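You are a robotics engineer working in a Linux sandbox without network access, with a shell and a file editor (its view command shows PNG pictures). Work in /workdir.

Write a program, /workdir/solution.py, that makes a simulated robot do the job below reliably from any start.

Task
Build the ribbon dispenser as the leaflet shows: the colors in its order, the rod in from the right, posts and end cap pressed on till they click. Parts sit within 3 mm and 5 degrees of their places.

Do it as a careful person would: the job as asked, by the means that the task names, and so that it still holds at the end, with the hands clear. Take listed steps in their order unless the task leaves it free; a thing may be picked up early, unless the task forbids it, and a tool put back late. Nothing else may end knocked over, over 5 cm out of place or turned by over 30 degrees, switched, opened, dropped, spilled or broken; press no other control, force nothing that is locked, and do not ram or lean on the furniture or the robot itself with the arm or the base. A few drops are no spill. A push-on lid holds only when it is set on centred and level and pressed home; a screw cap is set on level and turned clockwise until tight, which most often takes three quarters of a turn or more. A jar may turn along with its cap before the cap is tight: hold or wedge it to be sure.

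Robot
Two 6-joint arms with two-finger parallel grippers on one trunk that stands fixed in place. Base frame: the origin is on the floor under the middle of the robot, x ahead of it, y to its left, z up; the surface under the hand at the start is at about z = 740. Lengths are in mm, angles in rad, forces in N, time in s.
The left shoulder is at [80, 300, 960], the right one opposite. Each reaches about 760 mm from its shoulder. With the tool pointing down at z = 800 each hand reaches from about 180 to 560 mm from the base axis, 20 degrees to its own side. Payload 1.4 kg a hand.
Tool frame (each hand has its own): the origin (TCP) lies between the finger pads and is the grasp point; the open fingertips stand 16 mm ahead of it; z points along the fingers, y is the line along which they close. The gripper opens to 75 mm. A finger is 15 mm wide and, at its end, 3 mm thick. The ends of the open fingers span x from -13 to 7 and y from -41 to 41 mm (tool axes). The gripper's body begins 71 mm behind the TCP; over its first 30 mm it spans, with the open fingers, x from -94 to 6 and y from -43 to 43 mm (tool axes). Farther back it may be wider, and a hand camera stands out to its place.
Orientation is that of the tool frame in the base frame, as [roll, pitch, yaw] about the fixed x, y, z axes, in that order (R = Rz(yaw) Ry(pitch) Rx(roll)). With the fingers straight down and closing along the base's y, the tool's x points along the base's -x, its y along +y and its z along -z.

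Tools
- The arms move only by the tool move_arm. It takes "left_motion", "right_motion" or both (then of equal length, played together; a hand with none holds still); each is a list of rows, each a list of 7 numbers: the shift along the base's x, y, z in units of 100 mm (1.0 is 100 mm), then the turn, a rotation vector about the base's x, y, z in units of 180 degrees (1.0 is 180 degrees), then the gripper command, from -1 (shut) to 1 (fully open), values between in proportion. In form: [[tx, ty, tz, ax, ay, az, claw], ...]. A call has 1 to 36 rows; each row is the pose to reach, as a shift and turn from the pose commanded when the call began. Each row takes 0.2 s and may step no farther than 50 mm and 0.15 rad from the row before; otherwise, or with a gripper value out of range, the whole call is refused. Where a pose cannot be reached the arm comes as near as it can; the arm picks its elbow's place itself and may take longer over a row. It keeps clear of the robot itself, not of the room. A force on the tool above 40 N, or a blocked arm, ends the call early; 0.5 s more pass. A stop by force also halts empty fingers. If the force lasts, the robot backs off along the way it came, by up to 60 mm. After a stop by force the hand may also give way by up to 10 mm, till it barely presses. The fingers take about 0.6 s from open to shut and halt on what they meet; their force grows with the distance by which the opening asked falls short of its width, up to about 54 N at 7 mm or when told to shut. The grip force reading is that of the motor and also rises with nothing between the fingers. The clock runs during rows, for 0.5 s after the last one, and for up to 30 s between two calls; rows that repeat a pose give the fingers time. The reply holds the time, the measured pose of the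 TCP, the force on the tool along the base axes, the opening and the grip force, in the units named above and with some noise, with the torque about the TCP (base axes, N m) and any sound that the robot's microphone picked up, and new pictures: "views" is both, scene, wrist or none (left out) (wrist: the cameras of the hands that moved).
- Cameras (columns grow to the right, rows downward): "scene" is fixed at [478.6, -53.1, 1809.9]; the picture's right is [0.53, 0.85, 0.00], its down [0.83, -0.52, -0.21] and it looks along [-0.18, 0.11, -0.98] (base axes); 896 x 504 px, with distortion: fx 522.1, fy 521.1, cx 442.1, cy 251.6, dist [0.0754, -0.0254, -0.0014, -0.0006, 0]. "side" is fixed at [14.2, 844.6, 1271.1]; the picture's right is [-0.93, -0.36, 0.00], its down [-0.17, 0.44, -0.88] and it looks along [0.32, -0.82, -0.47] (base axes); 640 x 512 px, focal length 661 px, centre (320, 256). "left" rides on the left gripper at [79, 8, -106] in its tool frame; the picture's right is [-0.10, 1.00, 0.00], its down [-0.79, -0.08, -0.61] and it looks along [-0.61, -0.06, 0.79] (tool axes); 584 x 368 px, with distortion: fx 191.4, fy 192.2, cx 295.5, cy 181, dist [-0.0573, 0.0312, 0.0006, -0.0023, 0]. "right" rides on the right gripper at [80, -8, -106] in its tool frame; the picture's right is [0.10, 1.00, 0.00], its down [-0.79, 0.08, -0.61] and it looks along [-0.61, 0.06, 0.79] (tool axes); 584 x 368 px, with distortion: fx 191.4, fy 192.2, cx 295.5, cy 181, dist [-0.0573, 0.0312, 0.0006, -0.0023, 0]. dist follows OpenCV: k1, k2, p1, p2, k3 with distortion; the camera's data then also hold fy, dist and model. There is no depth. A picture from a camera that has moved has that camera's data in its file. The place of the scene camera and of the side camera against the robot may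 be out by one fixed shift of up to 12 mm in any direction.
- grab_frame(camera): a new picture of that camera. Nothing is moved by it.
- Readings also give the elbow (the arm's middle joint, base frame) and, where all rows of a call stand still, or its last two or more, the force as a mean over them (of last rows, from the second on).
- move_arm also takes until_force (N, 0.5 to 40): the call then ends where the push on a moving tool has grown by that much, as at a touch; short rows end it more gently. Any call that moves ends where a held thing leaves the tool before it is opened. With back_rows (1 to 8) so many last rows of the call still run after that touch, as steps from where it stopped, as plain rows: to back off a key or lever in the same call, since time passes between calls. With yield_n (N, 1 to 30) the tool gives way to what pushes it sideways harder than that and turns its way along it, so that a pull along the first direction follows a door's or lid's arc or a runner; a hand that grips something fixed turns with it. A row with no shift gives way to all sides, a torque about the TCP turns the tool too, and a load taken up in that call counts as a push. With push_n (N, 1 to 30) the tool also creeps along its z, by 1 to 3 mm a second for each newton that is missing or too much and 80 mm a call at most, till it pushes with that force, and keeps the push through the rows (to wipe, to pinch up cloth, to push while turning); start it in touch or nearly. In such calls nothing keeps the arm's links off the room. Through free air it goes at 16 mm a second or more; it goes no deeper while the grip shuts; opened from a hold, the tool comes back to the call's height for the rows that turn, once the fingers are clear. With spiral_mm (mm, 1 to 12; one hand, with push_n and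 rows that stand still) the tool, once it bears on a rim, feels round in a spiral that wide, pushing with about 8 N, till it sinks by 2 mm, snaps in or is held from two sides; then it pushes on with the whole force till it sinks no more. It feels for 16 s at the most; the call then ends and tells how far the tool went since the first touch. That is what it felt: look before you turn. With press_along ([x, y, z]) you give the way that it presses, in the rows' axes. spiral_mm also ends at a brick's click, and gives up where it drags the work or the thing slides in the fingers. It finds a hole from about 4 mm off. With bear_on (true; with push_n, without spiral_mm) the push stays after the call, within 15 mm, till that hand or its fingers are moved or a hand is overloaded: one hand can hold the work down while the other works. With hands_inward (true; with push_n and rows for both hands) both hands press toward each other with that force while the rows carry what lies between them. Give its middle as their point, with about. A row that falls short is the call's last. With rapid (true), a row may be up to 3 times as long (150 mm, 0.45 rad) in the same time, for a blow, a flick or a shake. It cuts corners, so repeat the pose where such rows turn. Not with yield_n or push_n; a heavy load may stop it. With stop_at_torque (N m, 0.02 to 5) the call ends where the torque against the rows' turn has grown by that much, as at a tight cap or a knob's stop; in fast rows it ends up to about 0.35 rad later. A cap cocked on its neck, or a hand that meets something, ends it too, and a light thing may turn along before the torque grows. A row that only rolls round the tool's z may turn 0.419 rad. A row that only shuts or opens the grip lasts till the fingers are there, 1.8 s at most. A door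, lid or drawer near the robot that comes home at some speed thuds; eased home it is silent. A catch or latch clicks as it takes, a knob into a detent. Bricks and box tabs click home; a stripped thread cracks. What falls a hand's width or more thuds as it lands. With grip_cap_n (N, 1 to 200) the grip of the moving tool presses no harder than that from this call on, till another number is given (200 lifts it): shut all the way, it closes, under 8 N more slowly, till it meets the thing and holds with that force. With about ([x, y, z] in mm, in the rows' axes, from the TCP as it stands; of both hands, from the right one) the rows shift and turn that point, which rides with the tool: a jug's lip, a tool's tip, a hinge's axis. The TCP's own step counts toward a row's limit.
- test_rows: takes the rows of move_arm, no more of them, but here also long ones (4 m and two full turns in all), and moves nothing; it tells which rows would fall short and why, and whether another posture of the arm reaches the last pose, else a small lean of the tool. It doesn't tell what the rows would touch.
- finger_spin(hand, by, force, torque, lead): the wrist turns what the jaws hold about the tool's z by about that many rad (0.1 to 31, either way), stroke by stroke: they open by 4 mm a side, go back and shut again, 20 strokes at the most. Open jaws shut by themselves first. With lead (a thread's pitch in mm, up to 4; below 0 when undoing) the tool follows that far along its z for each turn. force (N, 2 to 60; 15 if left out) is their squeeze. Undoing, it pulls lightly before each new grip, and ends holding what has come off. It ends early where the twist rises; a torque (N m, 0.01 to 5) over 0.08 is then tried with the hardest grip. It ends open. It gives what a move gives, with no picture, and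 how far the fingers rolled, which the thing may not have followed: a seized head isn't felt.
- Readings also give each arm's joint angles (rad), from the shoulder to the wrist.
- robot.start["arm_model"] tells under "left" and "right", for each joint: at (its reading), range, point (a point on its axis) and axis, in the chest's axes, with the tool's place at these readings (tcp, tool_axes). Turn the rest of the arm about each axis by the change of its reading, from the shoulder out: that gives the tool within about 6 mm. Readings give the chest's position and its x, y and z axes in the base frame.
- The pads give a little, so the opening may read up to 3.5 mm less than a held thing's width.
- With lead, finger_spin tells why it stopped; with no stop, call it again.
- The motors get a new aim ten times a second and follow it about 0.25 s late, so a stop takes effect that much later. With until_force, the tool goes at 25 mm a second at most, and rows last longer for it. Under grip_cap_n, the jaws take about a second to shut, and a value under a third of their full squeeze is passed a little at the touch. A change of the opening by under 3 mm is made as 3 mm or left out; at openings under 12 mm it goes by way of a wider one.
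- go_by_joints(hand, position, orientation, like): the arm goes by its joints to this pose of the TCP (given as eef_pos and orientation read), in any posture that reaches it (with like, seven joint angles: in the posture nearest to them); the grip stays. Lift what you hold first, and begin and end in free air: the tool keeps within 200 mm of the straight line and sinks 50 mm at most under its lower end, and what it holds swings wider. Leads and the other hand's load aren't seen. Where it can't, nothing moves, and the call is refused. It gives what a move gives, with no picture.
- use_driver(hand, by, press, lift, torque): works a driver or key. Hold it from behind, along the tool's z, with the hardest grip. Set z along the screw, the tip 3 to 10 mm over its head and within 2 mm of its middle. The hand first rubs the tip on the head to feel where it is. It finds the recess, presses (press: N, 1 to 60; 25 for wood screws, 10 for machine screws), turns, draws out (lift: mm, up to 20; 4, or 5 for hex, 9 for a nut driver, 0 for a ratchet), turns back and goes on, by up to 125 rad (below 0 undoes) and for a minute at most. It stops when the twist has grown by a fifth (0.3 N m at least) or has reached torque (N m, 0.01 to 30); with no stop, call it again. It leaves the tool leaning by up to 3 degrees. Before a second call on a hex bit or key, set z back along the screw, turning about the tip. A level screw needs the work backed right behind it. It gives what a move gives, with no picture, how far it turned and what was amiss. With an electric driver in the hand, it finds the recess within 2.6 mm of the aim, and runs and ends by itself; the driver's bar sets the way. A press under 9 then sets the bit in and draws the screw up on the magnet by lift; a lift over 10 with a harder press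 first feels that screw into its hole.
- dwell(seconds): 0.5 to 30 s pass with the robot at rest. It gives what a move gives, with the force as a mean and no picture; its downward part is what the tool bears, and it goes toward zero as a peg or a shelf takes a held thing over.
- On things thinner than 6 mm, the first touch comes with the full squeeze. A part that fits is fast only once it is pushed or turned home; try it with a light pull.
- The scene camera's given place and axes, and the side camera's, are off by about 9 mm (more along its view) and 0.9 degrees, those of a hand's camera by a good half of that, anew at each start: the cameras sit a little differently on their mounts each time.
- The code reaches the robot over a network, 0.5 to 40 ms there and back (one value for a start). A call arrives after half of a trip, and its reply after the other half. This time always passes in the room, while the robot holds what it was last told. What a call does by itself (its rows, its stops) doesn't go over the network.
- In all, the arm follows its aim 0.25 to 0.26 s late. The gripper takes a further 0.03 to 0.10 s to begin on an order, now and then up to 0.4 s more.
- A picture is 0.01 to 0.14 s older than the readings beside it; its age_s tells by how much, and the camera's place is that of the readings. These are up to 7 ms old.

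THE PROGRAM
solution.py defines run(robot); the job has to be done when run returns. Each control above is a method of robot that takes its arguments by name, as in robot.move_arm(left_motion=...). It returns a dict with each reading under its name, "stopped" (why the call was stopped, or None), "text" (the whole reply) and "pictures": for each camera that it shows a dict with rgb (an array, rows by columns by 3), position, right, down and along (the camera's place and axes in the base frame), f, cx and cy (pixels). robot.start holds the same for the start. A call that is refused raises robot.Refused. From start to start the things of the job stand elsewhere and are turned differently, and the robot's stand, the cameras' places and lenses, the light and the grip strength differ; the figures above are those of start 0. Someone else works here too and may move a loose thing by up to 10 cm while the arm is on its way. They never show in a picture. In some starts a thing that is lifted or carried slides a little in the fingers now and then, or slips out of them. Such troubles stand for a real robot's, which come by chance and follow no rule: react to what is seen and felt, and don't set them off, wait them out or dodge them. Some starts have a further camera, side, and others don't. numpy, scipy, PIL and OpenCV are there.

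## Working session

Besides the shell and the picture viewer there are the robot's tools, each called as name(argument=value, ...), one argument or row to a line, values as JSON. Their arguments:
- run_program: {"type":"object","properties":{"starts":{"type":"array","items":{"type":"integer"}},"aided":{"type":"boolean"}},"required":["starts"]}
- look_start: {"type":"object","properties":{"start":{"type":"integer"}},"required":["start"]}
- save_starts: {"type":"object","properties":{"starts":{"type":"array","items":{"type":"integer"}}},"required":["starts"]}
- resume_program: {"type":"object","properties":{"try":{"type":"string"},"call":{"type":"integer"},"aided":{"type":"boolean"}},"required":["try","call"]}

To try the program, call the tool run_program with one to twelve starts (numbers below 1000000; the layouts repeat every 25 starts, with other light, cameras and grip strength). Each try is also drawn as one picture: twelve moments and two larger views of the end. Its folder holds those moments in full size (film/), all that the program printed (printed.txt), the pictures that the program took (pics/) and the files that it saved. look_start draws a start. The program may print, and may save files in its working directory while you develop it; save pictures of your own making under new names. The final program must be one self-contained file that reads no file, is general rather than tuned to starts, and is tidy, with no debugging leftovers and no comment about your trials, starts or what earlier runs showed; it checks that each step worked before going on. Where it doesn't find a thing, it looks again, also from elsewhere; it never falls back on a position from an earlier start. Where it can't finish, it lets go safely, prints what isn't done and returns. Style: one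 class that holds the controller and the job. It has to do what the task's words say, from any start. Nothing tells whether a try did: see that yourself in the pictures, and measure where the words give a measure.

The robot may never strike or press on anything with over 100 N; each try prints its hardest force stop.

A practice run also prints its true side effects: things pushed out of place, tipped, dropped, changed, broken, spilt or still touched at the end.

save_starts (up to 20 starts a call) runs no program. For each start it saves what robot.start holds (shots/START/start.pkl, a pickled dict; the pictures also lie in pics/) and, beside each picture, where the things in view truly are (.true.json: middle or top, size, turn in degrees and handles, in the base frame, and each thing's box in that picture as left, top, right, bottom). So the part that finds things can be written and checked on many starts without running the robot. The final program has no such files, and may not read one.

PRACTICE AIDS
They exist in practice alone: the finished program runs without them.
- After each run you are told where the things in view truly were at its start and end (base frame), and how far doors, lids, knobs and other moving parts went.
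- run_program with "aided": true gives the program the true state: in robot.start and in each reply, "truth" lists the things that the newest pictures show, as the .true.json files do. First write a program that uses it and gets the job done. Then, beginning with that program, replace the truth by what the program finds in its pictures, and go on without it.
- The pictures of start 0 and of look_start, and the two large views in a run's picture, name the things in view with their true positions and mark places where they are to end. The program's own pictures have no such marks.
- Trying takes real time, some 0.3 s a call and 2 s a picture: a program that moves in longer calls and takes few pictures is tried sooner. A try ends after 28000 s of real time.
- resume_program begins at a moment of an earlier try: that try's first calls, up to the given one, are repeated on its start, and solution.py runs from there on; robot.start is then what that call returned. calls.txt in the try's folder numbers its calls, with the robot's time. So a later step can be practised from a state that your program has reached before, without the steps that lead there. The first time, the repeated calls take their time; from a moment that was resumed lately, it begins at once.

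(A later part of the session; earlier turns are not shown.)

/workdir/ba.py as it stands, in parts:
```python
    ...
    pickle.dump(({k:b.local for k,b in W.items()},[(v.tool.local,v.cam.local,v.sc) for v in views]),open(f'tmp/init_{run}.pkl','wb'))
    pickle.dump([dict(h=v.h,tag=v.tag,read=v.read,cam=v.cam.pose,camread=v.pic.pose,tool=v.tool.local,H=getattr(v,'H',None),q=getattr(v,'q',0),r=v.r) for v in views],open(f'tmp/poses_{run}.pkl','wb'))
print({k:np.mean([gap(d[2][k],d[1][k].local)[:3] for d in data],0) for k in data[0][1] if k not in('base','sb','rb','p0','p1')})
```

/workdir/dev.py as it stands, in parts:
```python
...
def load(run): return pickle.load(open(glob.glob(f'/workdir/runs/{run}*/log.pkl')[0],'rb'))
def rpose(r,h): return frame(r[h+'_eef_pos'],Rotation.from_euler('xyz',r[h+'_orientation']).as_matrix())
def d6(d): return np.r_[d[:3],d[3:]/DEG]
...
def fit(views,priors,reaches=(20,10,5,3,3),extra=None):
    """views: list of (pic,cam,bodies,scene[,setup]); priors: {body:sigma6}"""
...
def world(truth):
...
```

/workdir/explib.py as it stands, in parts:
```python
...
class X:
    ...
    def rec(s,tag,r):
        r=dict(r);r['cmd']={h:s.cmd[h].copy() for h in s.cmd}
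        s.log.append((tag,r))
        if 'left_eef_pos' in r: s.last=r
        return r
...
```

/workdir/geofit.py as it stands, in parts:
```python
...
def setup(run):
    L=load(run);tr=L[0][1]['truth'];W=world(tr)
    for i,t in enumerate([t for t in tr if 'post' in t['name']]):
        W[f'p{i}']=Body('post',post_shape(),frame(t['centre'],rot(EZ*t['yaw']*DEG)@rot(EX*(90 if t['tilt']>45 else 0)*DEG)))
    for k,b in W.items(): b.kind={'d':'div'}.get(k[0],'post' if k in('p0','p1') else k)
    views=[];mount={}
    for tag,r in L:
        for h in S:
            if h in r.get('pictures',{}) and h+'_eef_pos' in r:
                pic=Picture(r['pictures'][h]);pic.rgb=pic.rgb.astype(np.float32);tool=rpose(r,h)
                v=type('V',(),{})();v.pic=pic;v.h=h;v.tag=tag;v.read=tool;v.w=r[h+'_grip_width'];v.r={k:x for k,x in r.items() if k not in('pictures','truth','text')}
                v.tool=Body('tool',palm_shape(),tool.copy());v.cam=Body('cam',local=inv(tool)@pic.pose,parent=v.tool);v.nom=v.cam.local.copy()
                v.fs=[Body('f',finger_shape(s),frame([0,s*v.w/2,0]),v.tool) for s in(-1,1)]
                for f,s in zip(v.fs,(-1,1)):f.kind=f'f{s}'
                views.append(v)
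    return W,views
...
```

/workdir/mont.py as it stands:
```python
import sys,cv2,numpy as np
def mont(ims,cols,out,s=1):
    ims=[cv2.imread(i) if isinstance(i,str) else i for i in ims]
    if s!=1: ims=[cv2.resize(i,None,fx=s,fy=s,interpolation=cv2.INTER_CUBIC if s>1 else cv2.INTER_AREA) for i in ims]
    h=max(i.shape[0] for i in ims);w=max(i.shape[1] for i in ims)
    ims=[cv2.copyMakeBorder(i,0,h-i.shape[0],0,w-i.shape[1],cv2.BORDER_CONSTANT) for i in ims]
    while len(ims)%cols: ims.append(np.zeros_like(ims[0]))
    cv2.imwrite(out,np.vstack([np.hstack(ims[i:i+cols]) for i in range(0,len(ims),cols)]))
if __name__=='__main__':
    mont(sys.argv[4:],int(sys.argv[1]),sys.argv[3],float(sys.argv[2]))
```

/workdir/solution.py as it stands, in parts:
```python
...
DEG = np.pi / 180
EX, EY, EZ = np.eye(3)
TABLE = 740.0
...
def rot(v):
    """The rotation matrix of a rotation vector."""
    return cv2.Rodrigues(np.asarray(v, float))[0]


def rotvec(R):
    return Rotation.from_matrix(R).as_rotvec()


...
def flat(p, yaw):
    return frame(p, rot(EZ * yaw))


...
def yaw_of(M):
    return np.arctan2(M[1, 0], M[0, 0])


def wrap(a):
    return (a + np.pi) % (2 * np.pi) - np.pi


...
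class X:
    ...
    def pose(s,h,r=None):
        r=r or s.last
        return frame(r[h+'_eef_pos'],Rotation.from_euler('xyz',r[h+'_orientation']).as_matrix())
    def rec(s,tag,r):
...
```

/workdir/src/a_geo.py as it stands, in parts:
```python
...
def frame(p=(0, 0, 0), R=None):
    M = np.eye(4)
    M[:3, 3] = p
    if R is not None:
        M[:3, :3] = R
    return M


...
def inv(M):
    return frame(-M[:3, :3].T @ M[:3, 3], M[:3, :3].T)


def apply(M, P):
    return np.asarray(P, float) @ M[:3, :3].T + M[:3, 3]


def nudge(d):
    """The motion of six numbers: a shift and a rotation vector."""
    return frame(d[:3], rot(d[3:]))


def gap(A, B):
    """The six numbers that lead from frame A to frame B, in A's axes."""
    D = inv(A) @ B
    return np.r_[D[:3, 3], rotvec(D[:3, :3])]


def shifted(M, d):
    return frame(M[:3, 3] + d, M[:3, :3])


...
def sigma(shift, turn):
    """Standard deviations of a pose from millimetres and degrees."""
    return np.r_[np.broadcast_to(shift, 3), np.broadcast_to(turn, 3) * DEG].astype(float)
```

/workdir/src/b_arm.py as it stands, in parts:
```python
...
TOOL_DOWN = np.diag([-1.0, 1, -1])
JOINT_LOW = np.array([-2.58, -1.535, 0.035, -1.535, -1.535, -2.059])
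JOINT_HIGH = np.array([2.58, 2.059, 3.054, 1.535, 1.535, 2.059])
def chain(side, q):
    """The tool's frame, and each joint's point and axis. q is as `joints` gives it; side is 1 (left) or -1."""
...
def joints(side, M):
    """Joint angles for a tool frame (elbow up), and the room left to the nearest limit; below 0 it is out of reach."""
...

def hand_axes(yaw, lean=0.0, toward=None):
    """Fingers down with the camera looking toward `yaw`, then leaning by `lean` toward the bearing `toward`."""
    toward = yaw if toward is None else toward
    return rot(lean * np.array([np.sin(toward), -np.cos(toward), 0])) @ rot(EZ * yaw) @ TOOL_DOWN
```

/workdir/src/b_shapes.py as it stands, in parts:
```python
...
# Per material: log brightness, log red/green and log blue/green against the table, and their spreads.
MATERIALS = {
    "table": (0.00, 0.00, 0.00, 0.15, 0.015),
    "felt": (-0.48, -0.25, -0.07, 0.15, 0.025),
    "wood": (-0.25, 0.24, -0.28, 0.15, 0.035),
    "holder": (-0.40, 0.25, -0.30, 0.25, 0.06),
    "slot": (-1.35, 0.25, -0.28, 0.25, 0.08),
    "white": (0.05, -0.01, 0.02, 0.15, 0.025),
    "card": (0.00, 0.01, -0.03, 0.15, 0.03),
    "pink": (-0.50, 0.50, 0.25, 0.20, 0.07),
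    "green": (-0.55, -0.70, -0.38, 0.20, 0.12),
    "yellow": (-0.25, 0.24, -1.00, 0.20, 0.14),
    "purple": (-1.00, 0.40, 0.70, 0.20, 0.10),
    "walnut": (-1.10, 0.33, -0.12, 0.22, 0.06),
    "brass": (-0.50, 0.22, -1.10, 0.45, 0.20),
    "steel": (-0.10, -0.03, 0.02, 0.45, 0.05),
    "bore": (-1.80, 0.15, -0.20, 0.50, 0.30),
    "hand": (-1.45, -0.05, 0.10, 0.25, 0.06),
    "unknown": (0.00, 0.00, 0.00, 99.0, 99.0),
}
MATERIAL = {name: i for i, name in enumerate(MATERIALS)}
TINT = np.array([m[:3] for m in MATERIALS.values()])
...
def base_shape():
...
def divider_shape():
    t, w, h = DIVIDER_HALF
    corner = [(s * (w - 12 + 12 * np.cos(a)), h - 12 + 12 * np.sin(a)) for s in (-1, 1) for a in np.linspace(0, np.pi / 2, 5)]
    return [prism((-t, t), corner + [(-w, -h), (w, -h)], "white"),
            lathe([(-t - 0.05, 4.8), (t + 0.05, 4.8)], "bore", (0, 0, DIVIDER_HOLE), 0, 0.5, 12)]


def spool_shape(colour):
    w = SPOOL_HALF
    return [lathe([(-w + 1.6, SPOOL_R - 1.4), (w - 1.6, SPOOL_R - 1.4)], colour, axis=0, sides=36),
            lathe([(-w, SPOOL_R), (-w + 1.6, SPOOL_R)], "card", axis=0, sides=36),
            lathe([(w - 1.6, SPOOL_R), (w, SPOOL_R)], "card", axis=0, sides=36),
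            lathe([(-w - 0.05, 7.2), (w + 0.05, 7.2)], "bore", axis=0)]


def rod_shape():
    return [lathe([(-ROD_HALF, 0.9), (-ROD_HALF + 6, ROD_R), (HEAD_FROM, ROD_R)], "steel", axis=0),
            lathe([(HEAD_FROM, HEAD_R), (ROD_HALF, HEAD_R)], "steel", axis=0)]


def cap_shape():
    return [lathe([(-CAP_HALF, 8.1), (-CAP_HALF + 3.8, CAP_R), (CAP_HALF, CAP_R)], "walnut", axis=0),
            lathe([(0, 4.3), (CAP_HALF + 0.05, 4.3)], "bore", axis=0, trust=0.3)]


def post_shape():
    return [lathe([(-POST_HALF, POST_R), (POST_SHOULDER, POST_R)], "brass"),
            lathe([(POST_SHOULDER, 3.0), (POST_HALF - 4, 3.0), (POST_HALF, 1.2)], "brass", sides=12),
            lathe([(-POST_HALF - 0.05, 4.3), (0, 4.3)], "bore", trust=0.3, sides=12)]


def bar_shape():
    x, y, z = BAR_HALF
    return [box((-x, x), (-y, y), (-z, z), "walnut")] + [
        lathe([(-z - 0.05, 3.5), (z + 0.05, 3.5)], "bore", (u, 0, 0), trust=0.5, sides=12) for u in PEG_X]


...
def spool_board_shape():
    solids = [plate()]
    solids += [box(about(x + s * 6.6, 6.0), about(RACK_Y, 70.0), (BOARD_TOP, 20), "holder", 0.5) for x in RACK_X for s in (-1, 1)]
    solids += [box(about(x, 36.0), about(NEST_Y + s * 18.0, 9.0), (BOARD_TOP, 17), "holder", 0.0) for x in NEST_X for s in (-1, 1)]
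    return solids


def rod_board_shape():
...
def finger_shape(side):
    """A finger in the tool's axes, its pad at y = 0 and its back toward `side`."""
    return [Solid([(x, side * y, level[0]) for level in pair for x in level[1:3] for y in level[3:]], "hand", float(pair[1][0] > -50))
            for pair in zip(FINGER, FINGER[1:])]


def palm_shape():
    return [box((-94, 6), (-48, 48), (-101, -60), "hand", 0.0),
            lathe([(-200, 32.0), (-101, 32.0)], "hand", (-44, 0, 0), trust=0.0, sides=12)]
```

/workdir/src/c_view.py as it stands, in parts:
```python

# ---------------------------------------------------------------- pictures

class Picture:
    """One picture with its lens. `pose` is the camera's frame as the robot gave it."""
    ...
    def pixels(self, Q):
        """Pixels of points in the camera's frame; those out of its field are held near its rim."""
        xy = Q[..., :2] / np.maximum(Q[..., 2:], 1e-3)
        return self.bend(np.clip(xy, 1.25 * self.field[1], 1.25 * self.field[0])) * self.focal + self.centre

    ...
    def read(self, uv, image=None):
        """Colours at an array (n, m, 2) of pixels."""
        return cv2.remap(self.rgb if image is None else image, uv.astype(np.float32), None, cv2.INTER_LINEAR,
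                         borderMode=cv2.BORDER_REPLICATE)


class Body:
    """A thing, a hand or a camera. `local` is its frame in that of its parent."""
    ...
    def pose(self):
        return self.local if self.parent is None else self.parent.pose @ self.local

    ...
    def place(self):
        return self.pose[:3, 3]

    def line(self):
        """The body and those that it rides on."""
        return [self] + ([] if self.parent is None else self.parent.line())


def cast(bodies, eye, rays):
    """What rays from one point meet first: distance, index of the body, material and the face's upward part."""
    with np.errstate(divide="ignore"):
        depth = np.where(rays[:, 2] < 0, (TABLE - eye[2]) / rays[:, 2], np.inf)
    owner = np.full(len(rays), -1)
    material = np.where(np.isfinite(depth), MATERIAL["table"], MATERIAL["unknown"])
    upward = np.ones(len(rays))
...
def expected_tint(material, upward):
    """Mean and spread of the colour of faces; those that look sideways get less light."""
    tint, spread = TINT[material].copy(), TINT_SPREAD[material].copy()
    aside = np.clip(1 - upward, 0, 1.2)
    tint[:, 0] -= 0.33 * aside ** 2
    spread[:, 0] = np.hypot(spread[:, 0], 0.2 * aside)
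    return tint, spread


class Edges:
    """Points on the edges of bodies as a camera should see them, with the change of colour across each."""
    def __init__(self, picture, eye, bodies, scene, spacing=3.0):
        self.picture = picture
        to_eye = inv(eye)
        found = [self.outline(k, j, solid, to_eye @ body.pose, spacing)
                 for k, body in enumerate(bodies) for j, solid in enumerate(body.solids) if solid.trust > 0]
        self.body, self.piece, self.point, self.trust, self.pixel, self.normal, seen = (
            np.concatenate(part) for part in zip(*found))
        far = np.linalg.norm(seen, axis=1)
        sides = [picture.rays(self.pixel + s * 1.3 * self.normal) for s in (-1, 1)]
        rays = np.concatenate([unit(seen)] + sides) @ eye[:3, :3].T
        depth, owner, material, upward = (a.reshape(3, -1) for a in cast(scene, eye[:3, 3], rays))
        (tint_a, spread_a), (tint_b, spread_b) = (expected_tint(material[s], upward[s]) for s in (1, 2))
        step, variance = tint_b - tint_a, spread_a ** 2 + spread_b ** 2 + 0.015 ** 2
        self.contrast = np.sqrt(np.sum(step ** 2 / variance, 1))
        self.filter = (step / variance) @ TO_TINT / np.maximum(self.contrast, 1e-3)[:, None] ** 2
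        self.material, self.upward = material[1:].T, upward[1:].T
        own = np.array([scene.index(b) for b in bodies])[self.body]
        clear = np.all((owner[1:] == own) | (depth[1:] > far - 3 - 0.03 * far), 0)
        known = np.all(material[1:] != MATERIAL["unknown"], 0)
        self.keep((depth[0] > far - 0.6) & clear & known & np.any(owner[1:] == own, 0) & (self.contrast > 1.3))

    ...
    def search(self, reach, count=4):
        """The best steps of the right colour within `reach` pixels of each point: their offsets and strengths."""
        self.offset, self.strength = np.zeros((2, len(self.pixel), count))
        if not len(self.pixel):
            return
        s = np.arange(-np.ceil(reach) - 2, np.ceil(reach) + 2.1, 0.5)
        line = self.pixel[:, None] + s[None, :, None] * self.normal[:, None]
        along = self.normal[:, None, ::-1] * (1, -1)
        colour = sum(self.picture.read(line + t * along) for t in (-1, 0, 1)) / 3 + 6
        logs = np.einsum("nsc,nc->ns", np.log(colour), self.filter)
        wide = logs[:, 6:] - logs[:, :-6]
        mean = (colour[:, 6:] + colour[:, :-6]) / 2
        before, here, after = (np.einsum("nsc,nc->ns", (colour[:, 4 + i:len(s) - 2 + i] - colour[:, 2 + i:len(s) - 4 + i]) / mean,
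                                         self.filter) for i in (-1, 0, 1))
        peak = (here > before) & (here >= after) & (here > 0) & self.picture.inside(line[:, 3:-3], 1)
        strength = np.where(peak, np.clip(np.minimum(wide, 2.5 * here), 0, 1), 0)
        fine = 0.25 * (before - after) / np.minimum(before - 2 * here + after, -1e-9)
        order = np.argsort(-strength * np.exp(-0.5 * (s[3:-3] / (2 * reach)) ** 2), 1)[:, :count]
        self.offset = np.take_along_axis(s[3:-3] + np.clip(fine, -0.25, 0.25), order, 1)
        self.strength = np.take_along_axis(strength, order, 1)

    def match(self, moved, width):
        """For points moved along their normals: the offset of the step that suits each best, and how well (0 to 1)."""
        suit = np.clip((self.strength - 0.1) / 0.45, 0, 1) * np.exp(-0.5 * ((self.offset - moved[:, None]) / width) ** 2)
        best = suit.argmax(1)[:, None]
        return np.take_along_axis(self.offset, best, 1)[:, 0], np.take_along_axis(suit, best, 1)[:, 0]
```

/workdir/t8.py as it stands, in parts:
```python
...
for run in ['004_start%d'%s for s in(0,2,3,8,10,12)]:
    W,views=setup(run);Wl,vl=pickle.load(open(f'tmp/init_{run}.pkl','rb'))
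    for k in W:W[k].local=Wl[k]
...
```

```bash
cd /workdir && python3 - <<'EOF'
s=open('src/b_shapes.py').read()
a=s.index('MATERIALS = {');b=s.index('MATERIAL = {')
s=s[:a]+'''MATERIALS = {
    "table": (0.00, 0.00, 0.00, 0.15, 0.015),
    "felt": (-0.50, -0.20, -0.05, 0.15, 0.025),
    "wood": (-0.24, 0.19, -0.25, 0.15, 0.035),
    "holder": (-0.62, 0.16, -0.23, 0.30, 0.06),
    "slot": (-1.37, 0.27, -0.34, 0.30, 0.10),
    "white": (0.13, -0.01, 0.03, 0.13, 0.025),
    "card": (0.00, 0.01, -0.03, 0.15, 0.035),
    "pink": (-0.42, 0.49, 0.24, 0.18, 0.05),
    "green": (-0.41, -0.55, -0.24, 0.18, 0.08),
    "yellow": (-0.13, 0.18, -0.88, 0.15, 0.10),
    "purple": (-0.78, 0.27, 0.61, 0.18, 0.06),
    "walnut": (-1.05, 0.21, -0.14, 0.22, 0.06),
    "brass": (-0.47, 0.13, -0.68, 0.35, 0.22),
    "steel": (-0.12, -0.03, 0.02, 0.35, 0.04),
    "bore": (-1.30, 0.05, -0.05, 0.55, 0.20),
    "hand": (-0.95, -0.01, 0.03, 0.25, 0.05),
    "unknown": (0.00, 0.00, 0.00, 99.0, 99.0),
}
'''+s[b:]
open('src/b_shapes.py','w').write(s)
s=open('src/c_view.py').read()
s=s.replace("tint[:, 0] -= 0.33 * aside ** 2","tint[:, 0] -= 0.5 * aside ** 1.3")
s=s.replace("spread[:, 0] = np.hypot(spread[:, 0], 0.2 * aside)","spread = np.hypot(spread, aside[:, None] * (0.2, 0.03, 0.04))")
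s=s.replace('''        return [self] + ([] if self.parent is None else self.parent.line())
''','''        return [self] + ([] if self.parent is None else self.parent.line())

    def twists(self):
        """How each of the body's own unknowns moves it, as columns of twists about the origin."""
        return adjoint(self.pose)

    def correct(self, d):
        self.local = self.local @ nudge(d)
''')
s=s.replace("        self.material, self.upward = material[1:].T, upward[1:].T\n","")
s=s.replace("        clear = np.all(","        self.outward = (owner[1] == own).astype(float) - (owner[2] == own)\n        clear = np.all(")
open('src/c_view.py','w').write(s)
s=open('src/a_geo.py').read()
s=s.replace('''def shifted(M, d):''','''def adjoint(M):
    """Takes a small motion in the axes of frame M to the same motion about the origin."""
    A = np.zeros((6, 6))
    A[:3, :3] = A[3:, 3:] = M[:3, :3]
    A[:3, 3:] = np.cross(M[:3, 3], M[:3, :3].T).T
    return A


def shifted(M, d):''')
open('src/a_geo.py','w').write(s)
EOF
cat > src/d_belief.py <<'EOF'


# ---------------------------------------------------------------- where things are

class Arm(Body):
    """A hand. Its frame follows from the motors' readings and the arm's faults, which the pictures tell.

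    The faults: six joint offsets, six joint sags per N m, the mount's shift and turn, and a rest in the tool's axes.
    """

    USUAL = np.r_[np.array([0, 5, -1, 8, 0, 0, 0, 0.7, 0.4, 8.7, 15, 0]) / 1000, 0, 0, 0, 0, -0.0142, 0, np.zeros(6)]
    REST = sigma(0.35, 0.08)
    SPREAD = np.r_[np.array([6, 9, 9, 48, 22, 28, 0.01, 0.5, 0.8, 3, 3, 0.01]) / 1000, sigma(1.3, (0.15, 0.25, 0.03)), REST]
    BACKLASH = np.array([2.1, 0.3, 0.1, 0.5, 0.5, 0.6]) / 1000

    def __init__(self, name, side):
        super().__init__(name, palm_shape())
        self.side, self.shoulder = side, frame((60.0, 300.0 * side, 960.0))
        self.fingers = [Body("finger", finger_shape(s), parent=self) for s in (-1, 1)]
        self.camera = Body(name, parent=self)
        self.faults, self.slack = self.USUAL.copy(), np.zeros(6)
        self.q = joints(side, frame((430.0, 320.0 * side, 850.0), TOOL_DOWN))[0]
        self.faults[12:15] = chain(side, self.q)[0][:3, 3] - self.tool(self.q)[:3, 3]
        self.local = self.tool(self.q)
        self.width, self.held = 75.0, None

    def prior(self):
        """The faults' covariance: together they leave the TCP nearly right in the middle of the work space."""
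        tie = np.eye(24)
        tie[12:15] -= (adjoint(frame(-self.place)) @ self.twists())[:3]
        tie[12:15, 12:15], tie[12:15, 18:] = np.eye(3), 0
        return tie @ np.diag(self.SPREAD ** 2) @ tie.T

    def bend(self, q):
        """By how much the joints truly differ from the readings q."""
        return self.faults[:6] + self.faults[6:12] * gravity_torques(self.side, q) - self.BACKLASH * self.slack

    def mount(self):
        return self.shoulder @ nudge(self.faults[12:18]) @ inv(self.shoulder)

    def tool(self, q):
        return self.mount() @ chain(self.side, q + self.bend(q))[0] @ nudge(self.faults[18:])

    def readings_for(self, M):
        """The joint readings at which the tool truly is at M, and the room left to their limits."""
        true, room = joints(self.side, inv(self.mount()) @ M @ inv(nudge(self.faults[18:])))
        q = true - self.bend(true - self.faults[:6])
        return q, min(room + 0.1, (q - JOINT_LOW).min(), (JOINT_HIGH - q).min(), q[2] - 0.5) if room > -0.1 else room

    def twists(self):
        _, points, axes = chain(self.side, self.q + self.bend(self.q))
        turns = adjoint(self.mount()) @ np.vstack([np.cross(points, axes).T, axes.T])
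        return np.hstack([turns, turns * gravity_torques(self.side, self.q), adjoint(self.shoulder), adjoint(self.local)])

    def correct(self, d):
        self.faults += d
        self.local = self.tool(self.q)

    def set_width(self, width):
        self.width = width
        for finger, s in zip(self.fingers, (-1, 1)):
            finger.local = frame((0, s * width / 2, 0))


class Belief:
    """An extended Kalman filter over the frames of bodies, fed by the edges that pictures show."""

    def __init__(self):
        self.cov, self.bodies = np.zeros((0, 0)), []
        self.random = np.random.default_rng(0)

    def add(self, body, cov):
        n = len(self.cov)
        body.state = slice(n, n + len(cov))
        self.cov = np.pad(self.cov, (0, len(cov)))
        self.cov[n:, n:] = cov
        self.bodies.append(body)

    def put(self, body, pose, spread, parent=None):
        """Forget where the body was: it is now at `pose`, within `spread`, and rides on `parent`."""
        if body.state is None:
            self.add(body, np.zeros((6, 6)))
        body.parent, body.local = parent, pose if parent is None else inv(parent.pose) @ pose
        self.cov[body.state], self.cov[:, body.state] = 0, 0
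        self.loosen(body, spread)

    def loosen(self, body, spread):
        self.cov[body.state, body.state][-6:, -6:] += np.diag(spread ** 2)

    def moved(self, arm, q):
        """An arm has new readings; the part of its error that no fault explains is partly a new one."""
        keep = np.exp(-np.abs(q - arm.q).sum() / 0.6)
        rest = slice(arm.state.stop - 6, arm.state.stop)
        self.cov[rest] *= keep
        self.cov[:, rest] *= keep
        self.loosen(arm, arm.REST * np.sqrt(1 - keep ** 2))
        arm.faults[18:] *= keep
        arm.slack = np.clip(arm.slack + (q - arm.q) / 0.003, -1, 1)
        arm.q = q
        arm.local = arm.tool(q)

    def motion(self, body, against):
        """How the unknowns move a body against another, in the body's axes."""
        T = np.zeros((6, len(self.cov)))
        for sign, end in ((1, body), (-1, against)):
            for link in end.line():
                if link.state is not None:
                    T[:, link.state] += sign * link.twists()
        return adjoint(inv(body.pose)) @ T

    def doubt(self, body, against):
        H = self.motion(body, against)
        return np.sqrt(np.diag(H @ self.cov @ H.T))

    def see(self, picture, camera, bodies, scene, least=0.4):
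        """Fit bodies to a picture. Gives the share of their edges that was found, or None where too few are in view.

        A fit below `least` is taken back.
        """
        before = [(b, b.local, b.faults.copy() if isinstance(b, Arm) else None) for b in self.bodies]
        total, score, limit = np.zeros(len(self.cov)), None, 30.0
        for _ in range(5):
            edges = Edges(picture, camera.pose, bodies, scene)
            weight = edges.trust * np.minimum(edges.contrast / 4, 1)
            if weight.sum() < 6:
                score = None
                break
            J, H, noise = self.linearise(edges, camera, bodies)
            S, mean = H @ self.cov @ H.T + noise, -H @ total
            reach = min(2 + 2.5 * np.sqrt(np.percentile(np.sum(J @ S * J, 1), 80)), limit)
            edges.search(reach)
            z, info, pull, score = self.best_fit(edges, J, weight, S, mean, reach, wide=limit == 30.0)
            gain = self.cov @ H.T @ np.linalg.inv(np.eye(len(S)) + info @ S)
            step = gain @ (pull - info @ mean) - total
            total += step
            for body in self.bodies:
                body.correct(step[body.state])
            shift = np.sqrt(np.mean((J @ z) ** 2))
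            if shift < 0.7 and reach < 8:
                break
            limit = min(3 + shift / 3, 7.0)
        if score is not None and score >= least:
            self.cov -= gain @ info @ H @ self.cov
            self.cov = (self.cov + self.cov.T) / 2
        else:
            for body, local, faults in before:
                body.local = local
                if faults is not None:
                    body.faults = faults
        return score

    def linearise(self, edges, camera, bodies):
        """Per body seven numbers: its motion against the camera, and how much fatter than its shape it looks.

        J takes them to the edge points' moves, H takes the unknowns to them, and `noise` is what this view adds.
        """
        J, H, noise = np.zeros((len(edges.point), 7 * len(bodies))), [], []
        for k, body in enumerate(bodies):
            own, M = edges.body == k, inv(camera.pose) @ body.pose
            point, normal = edges.point[own], edges.normal[own]
            seen = apply(M, point)
            slope = np.stack([np.sum((edges.picture.pixels(seen + 0.01 * M[:3, i]) - edges.pixel[own]) * normal, 1) / 0.01
                              for i in range(3)], 1)
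            J[own, 7 * k:7 * k + 7] = np.c_[slope, np.cross(point, slope), edges.outward[own]]
            H += [self.motion(body, camera), np.zeros((1, len(self.cov)))]
            blur = 0.08 + 0.15 * np.linalg.norm(M[:3, 3]) / edges.picture.focal[0]
            noise += [blur] * 3 + [blur / max(s.radius for s in body.solids)] * 3 + [0.25]
        return J, np.vstack(H), np.diag(noise) ** 2

    def best_fit(self, edges, J, weight, S, mean, reach, wide):
        """The likeliest motion z of the bodies, with the information that the edges give and the share of them found."""
        firm = np.linalg.inv(S)
        begins, first = [np.zeros(len(S))], reach / 2
        if wide and reach > 5:
            first = max(reach / 5, 1.5)
            draws = self.random.standard_normal((400, len(S))) @ np.linalg.cholesky(S).T
            few = self.random.permutation(len(J))[:120]
            miss = (edges.offset[few] - (draws @ J[few].T)[..., None]) / first
            merit = (edges.worth[few] * np.exp(-0.5 * miss ** 2)).max(2) @ weight[few]
            begins += list(draws[np.argsort(-merit)[:8]])
        fits = []
        for z in begins:
            for width in np.geomspace(first, 0.8, 7):
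                offset, suit = edges.match(J @ z, width)
                firmness = weight * suit / (0.75 * width) ** 2
                info, pull = J.T @ (J * firmness[:, None]), J.T @ (firmness * offset)
                z = np.linalg.solve(info + firm, pull + firm @ mean)
            found = edges.match(J @ z, 1.0)[1] @ weight
            fits.append((found - 0.25 * (z - mean) @ firm @ (z - mean), z, info, pull, found / weight.sum()))
        return max(fits, key=lambda fit: fit[0])[1:]
EOF
python3 - <<'EOF'
s=open('/workdir/src/c_view.py').read()
s=s.replace("self.offset, self.strength = np.zeros","self.offset, self.worth = np.zeros")
s=s.replace("self.strength = np.take_along_axis(strength, order, 1)","self.worth = np.clip((np.take_along_axis(strength, order, 1) - 0.1) / 0.45, 0, 1)")
s=s.replace("np.clip((self.strength - 0.1) / 0.45, 0, 1) * np.exp","self.worth * np.exp").replace("their offsets and strengths","their offsets and worth")
open('/workdir/src/c_view.py','w').write(s)
s=open('/workdir/src/b_arm.py').read()
s=s.replace('''def hand_axes(''','''def gravity_torques(side, q):
    """The torque of the arm's own weight on each joint, in N m."""
    M, p, axes = chain(side, q)
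    middles = np.array([(p[1] + p[2]) / 2, (p[2] + p[3]) / 2, p[3], apply(M, (-44, 0, -110))])
    masses = np.array([1.2, 1.0, 0.4, 1.0]) * (np.arange(6)[:, None] <= (1, 2, 2, 5))
    lever = np.einsum("jk,jkc->jc", masses, middles - p[:, None])
    return 0.00981 * (lever[:, 0] * axes[:, 1] - lever[:, 1] * axes[:, 0])


def hand_axes(''')
open('/workdir/src/b_arm.py','w').write(s)
s=open('/workdir/dev.py').read()
s=s.replace("[a-c]_*","[a-d]_*")
open('/workdir/dev.py','w').write(s)
EOF
cat > t9.py <<'EOF'
from dev import *
for run in sys.argv[1:]:
    L=load(run);W=world(L[0][1]['truth']);B=Belief();P=pickle.load(open(f'tmp/poses_{run}.pkl','rb'));Wl=pickle.load(open(f'tmp/init_{run}.pkl','rb'))[0]
    for k,b in W.items():
        if b.parent is None: B.put(b,b.pose@nudge(sigma((6,6,0),(0,0,2))*np.random.randn(6)),sigma((8,8,.1),(.02,.02,3)))
        else: B.put(b,b.pose,sigma(.5,.5),b.parent)
    A={h:Arm(h,S[h]) for h in S};n={h:0 for h in S}
    for a in A.values(): B.add(a,a.prior())
    i=0;t=time.time()
    for tag,r in L:
        if 'left_eef_pos' not in r: continue
        for h,a in A.items(): B.moved(a,joints(S[h],rpose(r,h))[0]);a.set_width(r[h+'_grip_width'])
        for h,a in A.items():
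            if h in r.get('pictures',{}):
                pic=Picture(r['pictures'][h]);sc=list(W.values())+[a]+a.fingers;f=None
                if not n[h]: B.put(a.camera,a.pose@inv(rpose(r,h))@pic.pose,sigma((4.5,4.5,8),.4),a)
                if n[h]<4: f=B.see(pic,a.camera,a.fingers,sc)
                pre=a.pose.copy()
                s=[B.see(pic,a.camera,[W['base'],W['rb'],W['sb']],sc,.3)]+[B.see(pic,a.camera,[b],sc) for k,b in W.items() if b.parent is not None];n[h]+=1
                true=inv(Wl['base'])@P[i]['tool'];i+=1
                if n[h] in(1,2,3,4,8,16,23): print(h[0],n[h],np.round(f or 0,2),'inno',d6(gap(pre,a.pose))[:3],'err',d6(gap(true,inv(W['base'].pose)@a.pose)),' '.join('-' if x is None else '%d'%(x*10) for x in s))
    print(run,(time.time()-t)/i,[d6(gap(Wl[k],W[k].local))[[0,1,5]] for k in('base','rb','sb')])
EOF
python3 t9.py 004_start0 004_start10 004_start3
```

```text
l 1 0.89 inno [-0.3   0.28  0.83] err [-0.31 -0.06  0.18  0.16  0.14  0.07] 8 8 9 9 9 8 7 8 7 7 8 8 -
r 1 0.86 inno [-1.94  0.99  1.46] err [-0.11  0.01  0.82  0.28  0.02  0.32] 8 6 8 8 8 7 7 8 8 7 8 8 8
l 2 0.8 inno [-0.39  0.38  0.29] err [-0.18  0.98  1.    0.27 -0.15  0.07] 8 7 9 9 9 9 7 8 7 7 - - -
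l 3 0.91 inno [ 0.8  -2.19 -0.75] err [-0.43 -0.2   0.5  -0.02 -0.03 -0.25] 9 - 8 8 8 8 6 8 8 8 - - -
l 4 0.77 inno [ 0.37 -0.59 -0.15] err [-0.35 -0.22  0.54 -0.07 -0.06 -0.4 ] 8 - - - - - - - - - 9 6 8
l 8 0 inno [0.26 0.37 0.15] err [-0.32  0.01  0.36 -0.07 -0.02 -0.42] 9 - - - - - - - - 6 7 - -
l 16 0 inno [ 0.06  0.25 -0.05] err [-0.32 -0.37  0.15 -0.11  0.   -0.38] 9 - - - - - - - - - 9 7 8
l 23 0 inno [-0.17 -0.65  0.08] err [-0.19  0.04 -0.05 -0.05 -0.06 -0.33] 9 - - - - - - - - - 9 - 8
r 2 0.79 inno [-0.67  0.37 -0.53] err [-0.37  0.16  1.3   0.07  0.03  0.23] 9 - - - - - - - - 7 7 8 -
r 3 0.8 inno [ 0.36 -0.22  0.13] err [-0.1   0.26  1.36  0.3  -0.2   0.3 ] 8 - - - - - - - - - 8 9 -
r 4 0.85 inno [-0.23  0.38  0.24] err [-0.21  0.1   1.29  0.16 -0.15  0.32] 8 - - - - - - - - - 8 9 -
r 8 0 inno [ 0.35 -0.18 -0.35] err [-0.37  0.62  1.47  0.18  0.02  0.25] 9 - - - - - - - - 6 7 9 8
r 16 0 inno [-0.44 -0.39  0.51] err [ 0.08  0.25  0.28  0.01  0.09 -0.03] 8 - - - - - - - - - 8 9 9
r 23 0 inno [0.08 0.29 0.11] err [ 0.11  0.38  0.84  0.18 -0.08  0.19] 9 - - - - - - - - - 8 8 8
004_start0 0.07851559182871944 [array([0.64, 0.19, 0.  ]), array([-0.23,  0.62, -0.03]), array([ 0.09,  1.22, -0.09])]
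l 1 0.69 inno [-0.01  0.81 -0.15] err [-1.61 -0.05 -0.52  0.04  0.32 -0.21] 7 5 6 7 9 8 7 3 7 6 7 8 6
r 1 0.66 inno [-0.84  3.53 -1.05] err [-0.95  2.09 -1.7   0.46  0.27  0.55] 7 - - - - - - - - - 6 8 7
l 2 0.82 inno [-2.59  0.78 -0.38] err [ 0.55 -0.46 -0.65 -0.38 -0.33 -0.54] 8 - - - - - - - - - 8 7 -
l 3 0.8 inno [-0.22 -0.27 -0.22] err [-2.   -0.78 -0.07  0.11  0.08 -0.01] 7 9 8 7 9 7 7 7 7 6 7 6 5
l 4 0.47 inno [ 0.02 -0.92  0.08] err [-1.29 -1.34  0.53 -0.03  0.1  -0.2 ] 7 - - - - - - 6 6 6 7 7 6
l 8 0 inno [ 0.41  0.41 -0.12] err [ 0.75 -1.34  0.06 -0.09 -0.18 -0.08] 8 7 8 6 9 - 6 6 7 7 - - -
l 16 0 inno [-0.33 -0.48 -0.05] err [-1.41 -0.72  0.07 -0.06 -0.04 -0.11] 7 7 8 9 9 8 7 8 7 7 7 7 -
l 23 0 inno [ 0.29 -0.11  0.06] err [ 0.11  0.13  1.04  0.16 -0.32  0.03] 7 2 4 5 5 5 6 7 - - 7 - -
r 2 0.76 inno [0.95 0.47 0.89] err [-0.87  1.02  2.06 -0.01  0.37  0.39] 8 - - - 4 4 - - - - 7 8 -
r 3 0.8 inno [8.14 4.21 1.11] err [-1.15  1.34  1.89  0.04 -0.11  0.38] 8 - - - - - - - - 4 7 7 8
r 4 0.84 inno [ 0.08 -0.26  0.48] err [-13.38 -14.56  39.22   2.52  -0.89   0.69] 8 - - - - - - - - - 7 8 7
r 8 0 inno [-0.75 -0.81  0.76] err [-1.05  1.75  1.96  0.1  -0.21  0.36] 8 - - - - - 5 4 5 3 8 8 -
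r 16 0 inno [-0.74 -0.12 -0.15] err [ 8.92 -6.32  2.7   1.07  2.86  3.21] 8 - - - - - - - - - 7 9 -
r 23 0 inno [0.52 0.57 0.9 ] err [-2.42 -0.22  1.71 -0.23  0.13  0.2 ] 8 - - - - - - - - - 7 7 -
004_start10 0.09230550994043765 [array([ 0.04,  0.35, -0.  ]), array([-0.85,  0.22,  0.02]), array([0.87, 0.38, 0.05])]
l 1 0.86 inno [ 1.1  -2.11  0.56] err [-1.71 -1.14 -0.61 -0.1   0.14  0.05] 8 7 8 8 9 8 7 7 8 7 8 7 -
r 1 0.91 inno [-0.45  1.47  1.3 ] err [-0.36  1.28 -0.27  0.08  0.11  0.25] 8 - - - - - - - - - 7 8 8
l 2 0.9 inno [-0.23  1.13  4.48] err [-0.51  0.11 -0.05 -0.14  0.21 -0.14] 8 - - - - - - - - - - 7 8
l 3 0.83 inno [ 0.18 -0.16 -0.39] err [ 0.35  0.02 -0.31 -0.2  -0.13 -0.35] 9 7 8 - - - 7 8 - - - - -
l 4 0.86 inno [ 0.94  0.21 -0.14] err [-0.5  -0.26  0.79 -0.15 -0.18 -0.25] 9 7 7 7 8 8 4 5 7 6 - - -
l 8 0 inno [ 0.43 -0.01  0.37] err [-0.34 -0.36  0.15 -0.06  0.05 -0.24] 8 7 9 8 9 9 6 8 7 7 - - -
l 16 0 inno [-0.13  0.43  0.31] err [-0.69 -0.66 -0.44 -0.04  0.04 -0.3 ] 8 9 9 8 8 8 7 7 7 7 6 7 -
l 23 0 inno [0.07 0.28 0.05] err [ 0.25  0.17 -0.07  0.18 -0.22 -0.19] 8 7 8 8 - - 7 7 7 - - - -
r 2 0.9 inno [-0.68  0.12 -0.2 ] err [-0.44  1.21  0.68  0.22  0.01  0.27] 9 - - - - - - - - - 6 8 -
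r 3 0.9 inno [ 0.17 -0.04  0.99] err [-0.28  1.63  0.42  0.31 -0.02  0.24] 8 - - - - - - - - - 7 8 -
r 4 0.74 inno [-0.59  0.06  0.63] err [-1.01  0.94  0.23  0.2   0.02  0.2 ] 8 - - - - - - - - - 6 7 -
r 8 0 inno [ 0.66 -0.13 -0.  ] err [ 0.66  0.29  0.71 -0.05 -0.22  0.15] 8 - - - - - - - - - 6 7 8
r 16 0 inno [ 0.45 -0.08  0.23] err [-1.36  0.25  1.02 -0.26  0.09 -0.07] 8 - - - - - - - - - 8 8 8
r 23 0 inno [0.5  0.2  0.36] err [-0.81  0.19  0.62 -0.06 -0.09  0.17] 8 - - - - - - - 8 7 7 8 9
004_start3 0.07643039330192235 [array([ 0.74,  0.39, -0.14]), array([-0.12, -0.99, -0.11]), array([ 1.  ,  0.17, -0.02])]
```

```bash
cd /workdir && cat > src/e_control.py <<'EOF'


# ---------------------------------------------------------------- the controller and the job

class Halt(Exception):
    """A move did not go as planned."""


class Builder:
    """Moves the arms, keeps track of the parts and builds the dispenser."""

    def __init__(self, robot):
        self.robot, self.belief = robot, Belief()
        self.left, self.right = self.arms = Arm("left", 1), Arm("right", -1)
        self.things = []
        for arm in self.arms:
            self.belief.add(arm, arm.prior())
            arm.lag = np.outer((-1, 1), (0.004, 0.011, 0.009, 0.005, 0.005, 0.004))
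            arm.opening, arm.views = 75.0, 0
        self.read(robot.start)
        for arm in self.arms:
            arm.command = arm.q.copy()
            mount = inv(chain(arm.side, arm.q)[0]) @ Picture(robot.start["pictures"][arm.name]).pose
            arm.mount_read = mount
            self.belief.put(arm.camera, arm.pose @ mount, sigma((4.5, 4.5, 8), 0.4), arm)

    # ------------------------------------------------------------ moving

    def read(self, reply):
        self.reply = reply
        for arm in self.arms:
            turn = Rotation.from_euler("xyz", reply[arm.name + "_orientation"]).as_matrix()
            self.belief.moved(arm, joints(arm.side, frame(reply[arm.name + "_eef_pos"], turn))[0])
            arm.set_width(reply[arm.name + "_grip_width"])

    def play(self, aims, step=40.0, **options):
        """Command lists of joint angles, one list for each moving arm, in rows of at most `step` mm."""
        count = max(len(path) for path in aims.values())
        paths = {arm: [arm.command] + list(path) + [path[-1]] * (count - len(path)) for arm, path in aims.items()}
        rows = {arm: [] for arm in aims}
        for k in range(count):
            moves = [gap(chain(arm.side, path[k])[0], chain(arm.side, path[k + 1])[0]) for arm, path in paths.items()]
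            cuts = int(max(1, *(np.ceil(max(np.linalg.norm(d[:3]) / step, np.linalg.norm(d[3:]) / 0.11)) for d in moves)))
            for arm, path in paths.items():
                rows[arm] += list(np.linspace(path[k], path[k + 1], cuts + 1)[1:])
        for first in range(0, len(rows[arm]), 24):
            motions = {}
            for arm in aims:
                begin, motion = chain(arm.side, arm.command)[0], []
                for arm.command in rows[arm][first:first + 24]:
                    M = chain(arm.side, arm.command)[0]
                    turn = rotvec(M[:3, :3] @ begin[:3, :3].T)
                    motion.append(np.r_[(M - begin)[:3, 3] / 100, turn / np.pi, arm.opening / 37.5 - 1].tolist())
                motions[arm.name + "_motion"] = motion
            self.read(self.robot.move_arm(views="none", **motions, **options))
            if self.reply["stopped"]:
                raise Halt(self.reply["stopped"])

    def lead(self, arm, path):
        """Commands that take the readings along a path of joint angles, in spite of the joints' friction."""
        lag, last, aims = arm.command - arm.q, arm.q, []
        for q in path:
            share = np.clip(np.abs(q - last) / 0.003, 0, 1)
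            lag = lag + share * (np.where(q > last, arm.lag[1], arm.lag[0]) - lag)
            aims.append(q + lag)
            last = q
        return aims

    def follow(self, arm, path, step=40.0, free=True):
        """Go along a path of joint angles. In free air, learn how far each joint rests behind its command."""
        last = path[-1] - (path[-2] if len(path) > 1 else arm.q)
        aims = self.lead(arm, path)
        self.play({arm: aims + aims[-1:]}, step)
        if free:
            sure = np.flatnonzero(np.abs(last) > 0.004)
            way = (last[sure] > 0).astype(int)
            arm.lag[way, sure] += 0.4 * (np.clip(arm.command - arm.q, -0.03, 0.03)[sure] - arm.lag[way, sure])

    def line(self, arm, M, pace, begin=None):
        """The joint angles along the straight way of the tool to frame M."""
        begin = arm.pose if begin is None else begin
        shift, turn = M[:3, 3] - begin[:3, 3], rotvec(M[:3, :3] @ begin[:3, :3].T)
        count = int(max(1, np.ceil(np.linalg.norm(shift) / pace), np.ceil(np.linalg.norm(turn) / 0.1)))
        return [arm.readings_for(frame(begin[:3, 3] + t * shift, rot(t * turn) @ begin[:3, :3]))[0]
                for t in np.arange(1, count + 1) / count]

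    def glide(self, arm, M, pace=12.0, free=True):
        self.follow(arm, self.line(arm, M, pace), free=free)

    def jump(self, arm, M):
        """Go to a frame by the robot's own way, after which the command is known again."""
        arm.command = joints(arm.side, M)[0]
        turn = Rotation.from_matrix(M[:3, :3]).as_euler("xyz")
        self.read(self.robot.go_by_joints(hand=arm.name, position=M[:3, 3].tolist(), orientation=turn.tolist()))

    def grip(self, arm, opening, **options):
        arm.opening = float(np.clip(opening, 0, 75))
        self.play({arm: [arm.command] * 3}, **options)

    # ------------------------------------------------------------ looking

    def scene(self):
        return self.things + [part for arm in self.arms for part in [arm] + arm.fingers]

    def shoot(self, arm):
        picture = Picture(self.robot.grab_frame(camera=arm.name)["pictures"][arm.name])
        if arm.views < 5 and arm.held is None:
            arm.views += 1
            self.belief.see(picture, arm.camera, arm.fingers, self.scene())
        return picture

    def look(self, arm, bodies=None):
        """Fit things to a new picture from a hand's camera; gives the share of each one's edges that was found."""
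        picture = self.shoot(arm)
        self.picture = picture
        return {body: self.belief.see(picture, arm.camera, [body], self.scene()) for body in bodies or self.things}
EOF
cat > xlib.py <<'EOF'
import pickle,time,traceback
np.set_printoptions(precision=2,suppress=True,linewidth=170)
LOG=open('log.txt','w')
def say(*a): print(*a,file=LOG,flush=True)
def d6(d): return np.r_[d[:3],d[3:]/DEG]
def overlay(pic,E,k=2.5):
    im=cv2.resize(pic.rgb[...,::-1].astype(np.uint8),None,fx=k,fy=k,interpolation=cv2.INTER_CUBIC)
    o,s=E.match(np.zeros(len(E.pixel)),1.0)
    for p,ss in zip(E.pixel,s):
        q=(p+.5)*k-.5
        cv2.circle(im,tuple(np.round(q*16).astype(int)),14,(0,255,0) if ss>.5 else (0,200,255) if ss>.15 else (0,0,255),-1,cv2.LINE_AA,4)
    return im
class X(Builder):
    def setup(s):
        truth=s.robot.start['truth'];tb={t['name']:t for t in truth};B=s.belief;W=s.W={};s.n=0
        fl=lambda t:flat([*t['centre'][:2],TABLE],t['yaw']*DEG)
        def add(n,sh,M,sg,p=None):
            W[n]=Body(n,sh);B.put(W[n],M if p is None else p.pose@M,sg,p);s.things.append(W[n]);return W[n]
        F=sigma((2,2,.1),(.03,.03,1))
        add('base',base_shape(),fl(tb['dispenser base']),F);rb=add('rb',rod_board_shape(),fl(tb['dark guide bar'])@frame([0,-5,0]),F)
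        ds=[t for t in truth if 'divider' in t['name']];c=np.mean([t['centre'] for t in ds],0)
        sb=add('sb',spool_board_shape(),flat([c[0],c[1],TABLE],ds[0]['yaw']*DEG)@frame([0,-RACK_Y,0]),F)
        for i,x in enumerate(RACK_X): add(f'd{i}',divider_shape(),frame([x,RACK_Y,39]),sigma((.3,.5,.1),(.1,.5,.3)),sb)
        for x,c in zip(NEST_X,('yellow','purple','pink','green')): add(c,spool_shape(c),frame([x,NEST_Y,NEST_Z]),sigma(.5,(0,.5,.5)),sb)
        add('rod',rod_shape(),frame(ROD_REST),sigma(.5,(0,.3,.3)),rb);add('bar',bar_shape(),frame(BAR_REST),sigma(.5,.3),rb);add('cap',cap_shape(),frame(CAP_REST),sigma(.5,(0,1,1)),rb)
        for i,t in enumerate([t for t in truth if 'post' in t['name']]):
            add(f'p{i}',post_shape(),frame(t['centre'],rot(EZ*t['yaw']*DEG)@rot(EX*(90 if t['tilt']>45 else 0)*DEG)),sigma(1,(2,2,0)))
    def see(s,arm,tag='',bodies=None):
        sc=s.look(arm,bodies);E=Edges(s.picture,arm.camera.pose,s.things+arm.fingers,s.scene());E.search(3);s.n+=1
        cv2.imwrite(f'v{s.n:03d}_{tag}.jpg',overlay(s.picture,E))
        pickle.dump((s.picture.rgb.astype(np.uint8),{k:v for k,v in vars(s.picture).items() if k!='rgb'},arm.camera.pose,{b.name:b.pose for b in s.things}),open(f'v{s.n:03d}_{tag}.pkl','wb'))
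        say('  see',s.n,tag,' '.join(f'{b.name}:{v:.1f}' for b,v in sc.items() if v is not None));return sc
    def over(s,arm,M,z=880):
        up=lambda A:frame([*A[:2,3],max(z,A[2,3])],A[:3,:3])
        assert arm.readings_for(M)[1]>0,('reach',M,arm.readings_for(M))
        a=s.line(arm,up(arm.pose),30);q=arm.readings_for(up(M))[0]
        s.follow(arm,a+list(np.linspace(a[-1],q,4)[1:])+s.line(arm,M,20,up(M)))
    def err(s,arm,M): return d6(gap(M,arm.pose))
    def wrench(s,arm): return np.r_[s.reply[arm.name+'_contact_force'],s.reply[arm.name+'_torque']]
    def home(s,arm): s.jump(arm,frame([270,300*arm.side,950],hand_axes(0)))
def run(robot):
    x=X(robot)
    try: x.setup();main(x)
    except Exception: say(traceback.format_exc());print(traceback.format_exc()[-600:]);say(x.reply['text'])
EOF
cat > x1.py <<'EOF'
def main(x):
    L,R=x.arms;W=x.W;base=W['base']
    for a in x.arms: x.home(a);x.see(a,'home')
    for a in x.arms:
        for yaw,lean in((0,15),(-50*a.side,25)):
            x.over(a,frame(base.place+[20,40*a.side,110],hand_axes(yaw*DEG,lean*DEG)));x.see(a,'cal')
        if a is L:
            M=frame(base.place+[0,0,80],hand_axes(0,15*DEG));x.over(a,M)
            q=a.readings_for(M)[0];d=a.readings_for(shifted(M,[0,0,12]))[0]-q;d=np.where(d>0,1,-1)*np.maximum(abs(d),.015)
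            for n in(1,3,6):
                for k in range(6):
                    aims=x.lead(a,[q+d,q+d]+list(np.linspace(q+d,q,n+1)[1:]));x.play({a:aims+aims[-1:]});say('rep',n,(a.q-q)*1000,x.err(a,M)[:3])
            for c in(base.place+[0,0,55],):
                for yaw in(-60,0,60):
                    x.over(a,frame(c,hand_axes(yaw*DEG,25*DEG)));x.see(a,'close')
        x.over(a,frame([330,200*a.side,900],hand_axes(0)));x.home(a)
    for k in('p0','p1','cap'):
        b=W[k]
        for yaw in(-50,50):
            x.over(R,frame(b.place+[25*np.cos(yaw*DEG),25*np.sin(yaw*DEG),36],hand_axes(yaw*DEG,10*DEG)));x.see(R,k)
    x.over(R,frame([330,-200,900],hand_axes(0)));x.home(R)
    # touch and stiffness
    a=L;p=apply(base.pose,[0,-48,26]);x.grip(a,0);M=frame(p+[0,0,16+8],hand_axes(0,0));x.over(a,shifted(M,[0,0,15]));x.see(a,'touch');x.glide(a,M)
    D=[]
    def rec(t):
        D.append((a.q.copy(),a.command.copy(),x.wrench(a)));say(t,(a.place-p).round(2),'lag',(a.command-a.q)*1000,'F',x.wrench(a))
    l0=a.command-a.q
    def cmd(d,r=(0,0,0)):
        T=shifted(M,d);T[:3,:3]=rot(r)@T[:3,:3];x.play({a:[a.readings_for(T)[0]+l0]*4});rec(str(d)+str(r))
    for z in(2,4,6,8,10,12,15,18,22,26):
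        cmd([0,0,-z])
        if abs(x.wrench(a)[2])>18:break
    x.see(a,'pressed')
    for d in([3,0],[-3,0],[0,3],[0,-3],[0,6],[0,-6]): cmd(d+[-z])
    for r in([.03,0,0],[-.03,0,0],[0,.03,0],[0,-.03,0]): cmd([0,0,-z],r)
    cmd([0,0,10]);pickle.dump(D,open('stiff.pkl','wb'))
    # turn the base
    x.grip(a,48);x.over(a,shifted(M,[0,0,60]));x.see(a,'b')
    byaw=yaw_of(base.pose);turn=wrap(-np.pi/2-byaw);say('turn',turn/DEG)
    yaws=[wrap(byaw+s*np.pi/2) for s in(1,-1)];yaw=min(yaws,key=lambda y:abs(wrap(y+turn/2+.7)))
    G=lambda:frame(apply(base.pose,[21,1,26+16+1.]),hand_axes(yaw))
    x.over(a,shifted(G(),[0,0,15]));x.see(a,'b');x.glide(a,G(),5);say('at',x.err(a,G()));x.see(a,'b');x.grip(a,0);say('width',a.width,x.reply['left_grip_force']);x.see(a,'b')
    rel=inv(base.pose)@a.pose;x.belief.put(base,base.pose,sigma(1,1),a);a.held=base
    goal=flat([380,20,TABLE],-np.pi/2)
    x.glide(a,goal@rel,10,False);say('turned',x.err(a,goal@rel),x.wrench(a),a.width);x.see(a,'t');say(d6(gap(goal,base.pose)))
    x.grip(a,48);a.held=None;x.belief.put(base,flat([*base.place[:2],TABLE],yaw_of(base.pose)),sigma((3,3,.1),(.03,.03,2)));x.glide(a,shifted(a.pose,[0,0,60]));x.see(a,'t');say(d6(gap(goal,base.pose)))
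    x.over(a,frame([330,200,900],hand_axes(0)));x.home(a)
EOF
cat > mk.sh <<'EOF'
#!/bin/sh
cat src/*.py xlib.py $1 > solution.py && python3 -c "import ast;ast.parse(open('solution.py').read())"
EOF
chmod +x mk.sh; ./mk.sh x1.py; python3 - <<'EOF'
import json
for s in range(25):
    t={x['name']:x for f in('scene','left','right') for x in (lambda j:j if isinstance(j,list) else j.get('things',[]))(json.load(open(f'/workdir/shots/{s}/pics/000_{f}.true.json')))}
    b=t.get('dispenser base');print(s,b and (b['centre'],b['yaw']),end='; ')
EOF
```

```text
0 ([324.0, 21.0, 758.0], -7.0); 1 ([548.0, -12.0, 758.0], -163.0); 2 ([420.0, -26.0, 758.0], -28.0); 3 ([348.0, -13.0, 758.0], -165.0); 4 ([495.0, 178.0, 758.0], 101.0); 5 ([448.0, 0.0, 758.0], 166.0); 6 ([361.0, 76.0, 758.0], 156.0); 7 ([365.0, 118.0, 758.0], -177.0); 8 ([360.0, 51.0, 758.0], 89.0); 9 ([494.0, 25.0, 758.0], 146.0); 10 ([481.0, 60.0, 758.0], 23.0); 11 ([463.0, -60.0, 758.0], -17.0); 12 ([348.0, 60.0, 758.0], 133.0); 13 ([448.0, -2.0, 758.0], 16.0); 14 ([331.0, 151.0, 758.0], -159.0); 15 ([414.0, 189.0, 758.0], 26.0); 16 ([355.0, -37.0, 758.0], 67.0); 17 ([563.0, 12.0, 758.0], -7.0); 18 ([470.0, 27.0, 758.0], -127.0); 19 ([536.0, 67.0, 758.0], 148.0); 20 ([471.0, 181.0, 758.0], 159.0); 21 ([399.0, -51.0, 758.0], -99.0); 22 ([403.0, -40.0, 758.0], 148.0); 23 ([401.0, 89.0, 758.0], -100.0); 24 ([482.0, 9.0, 758.0], -83.0); 
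```

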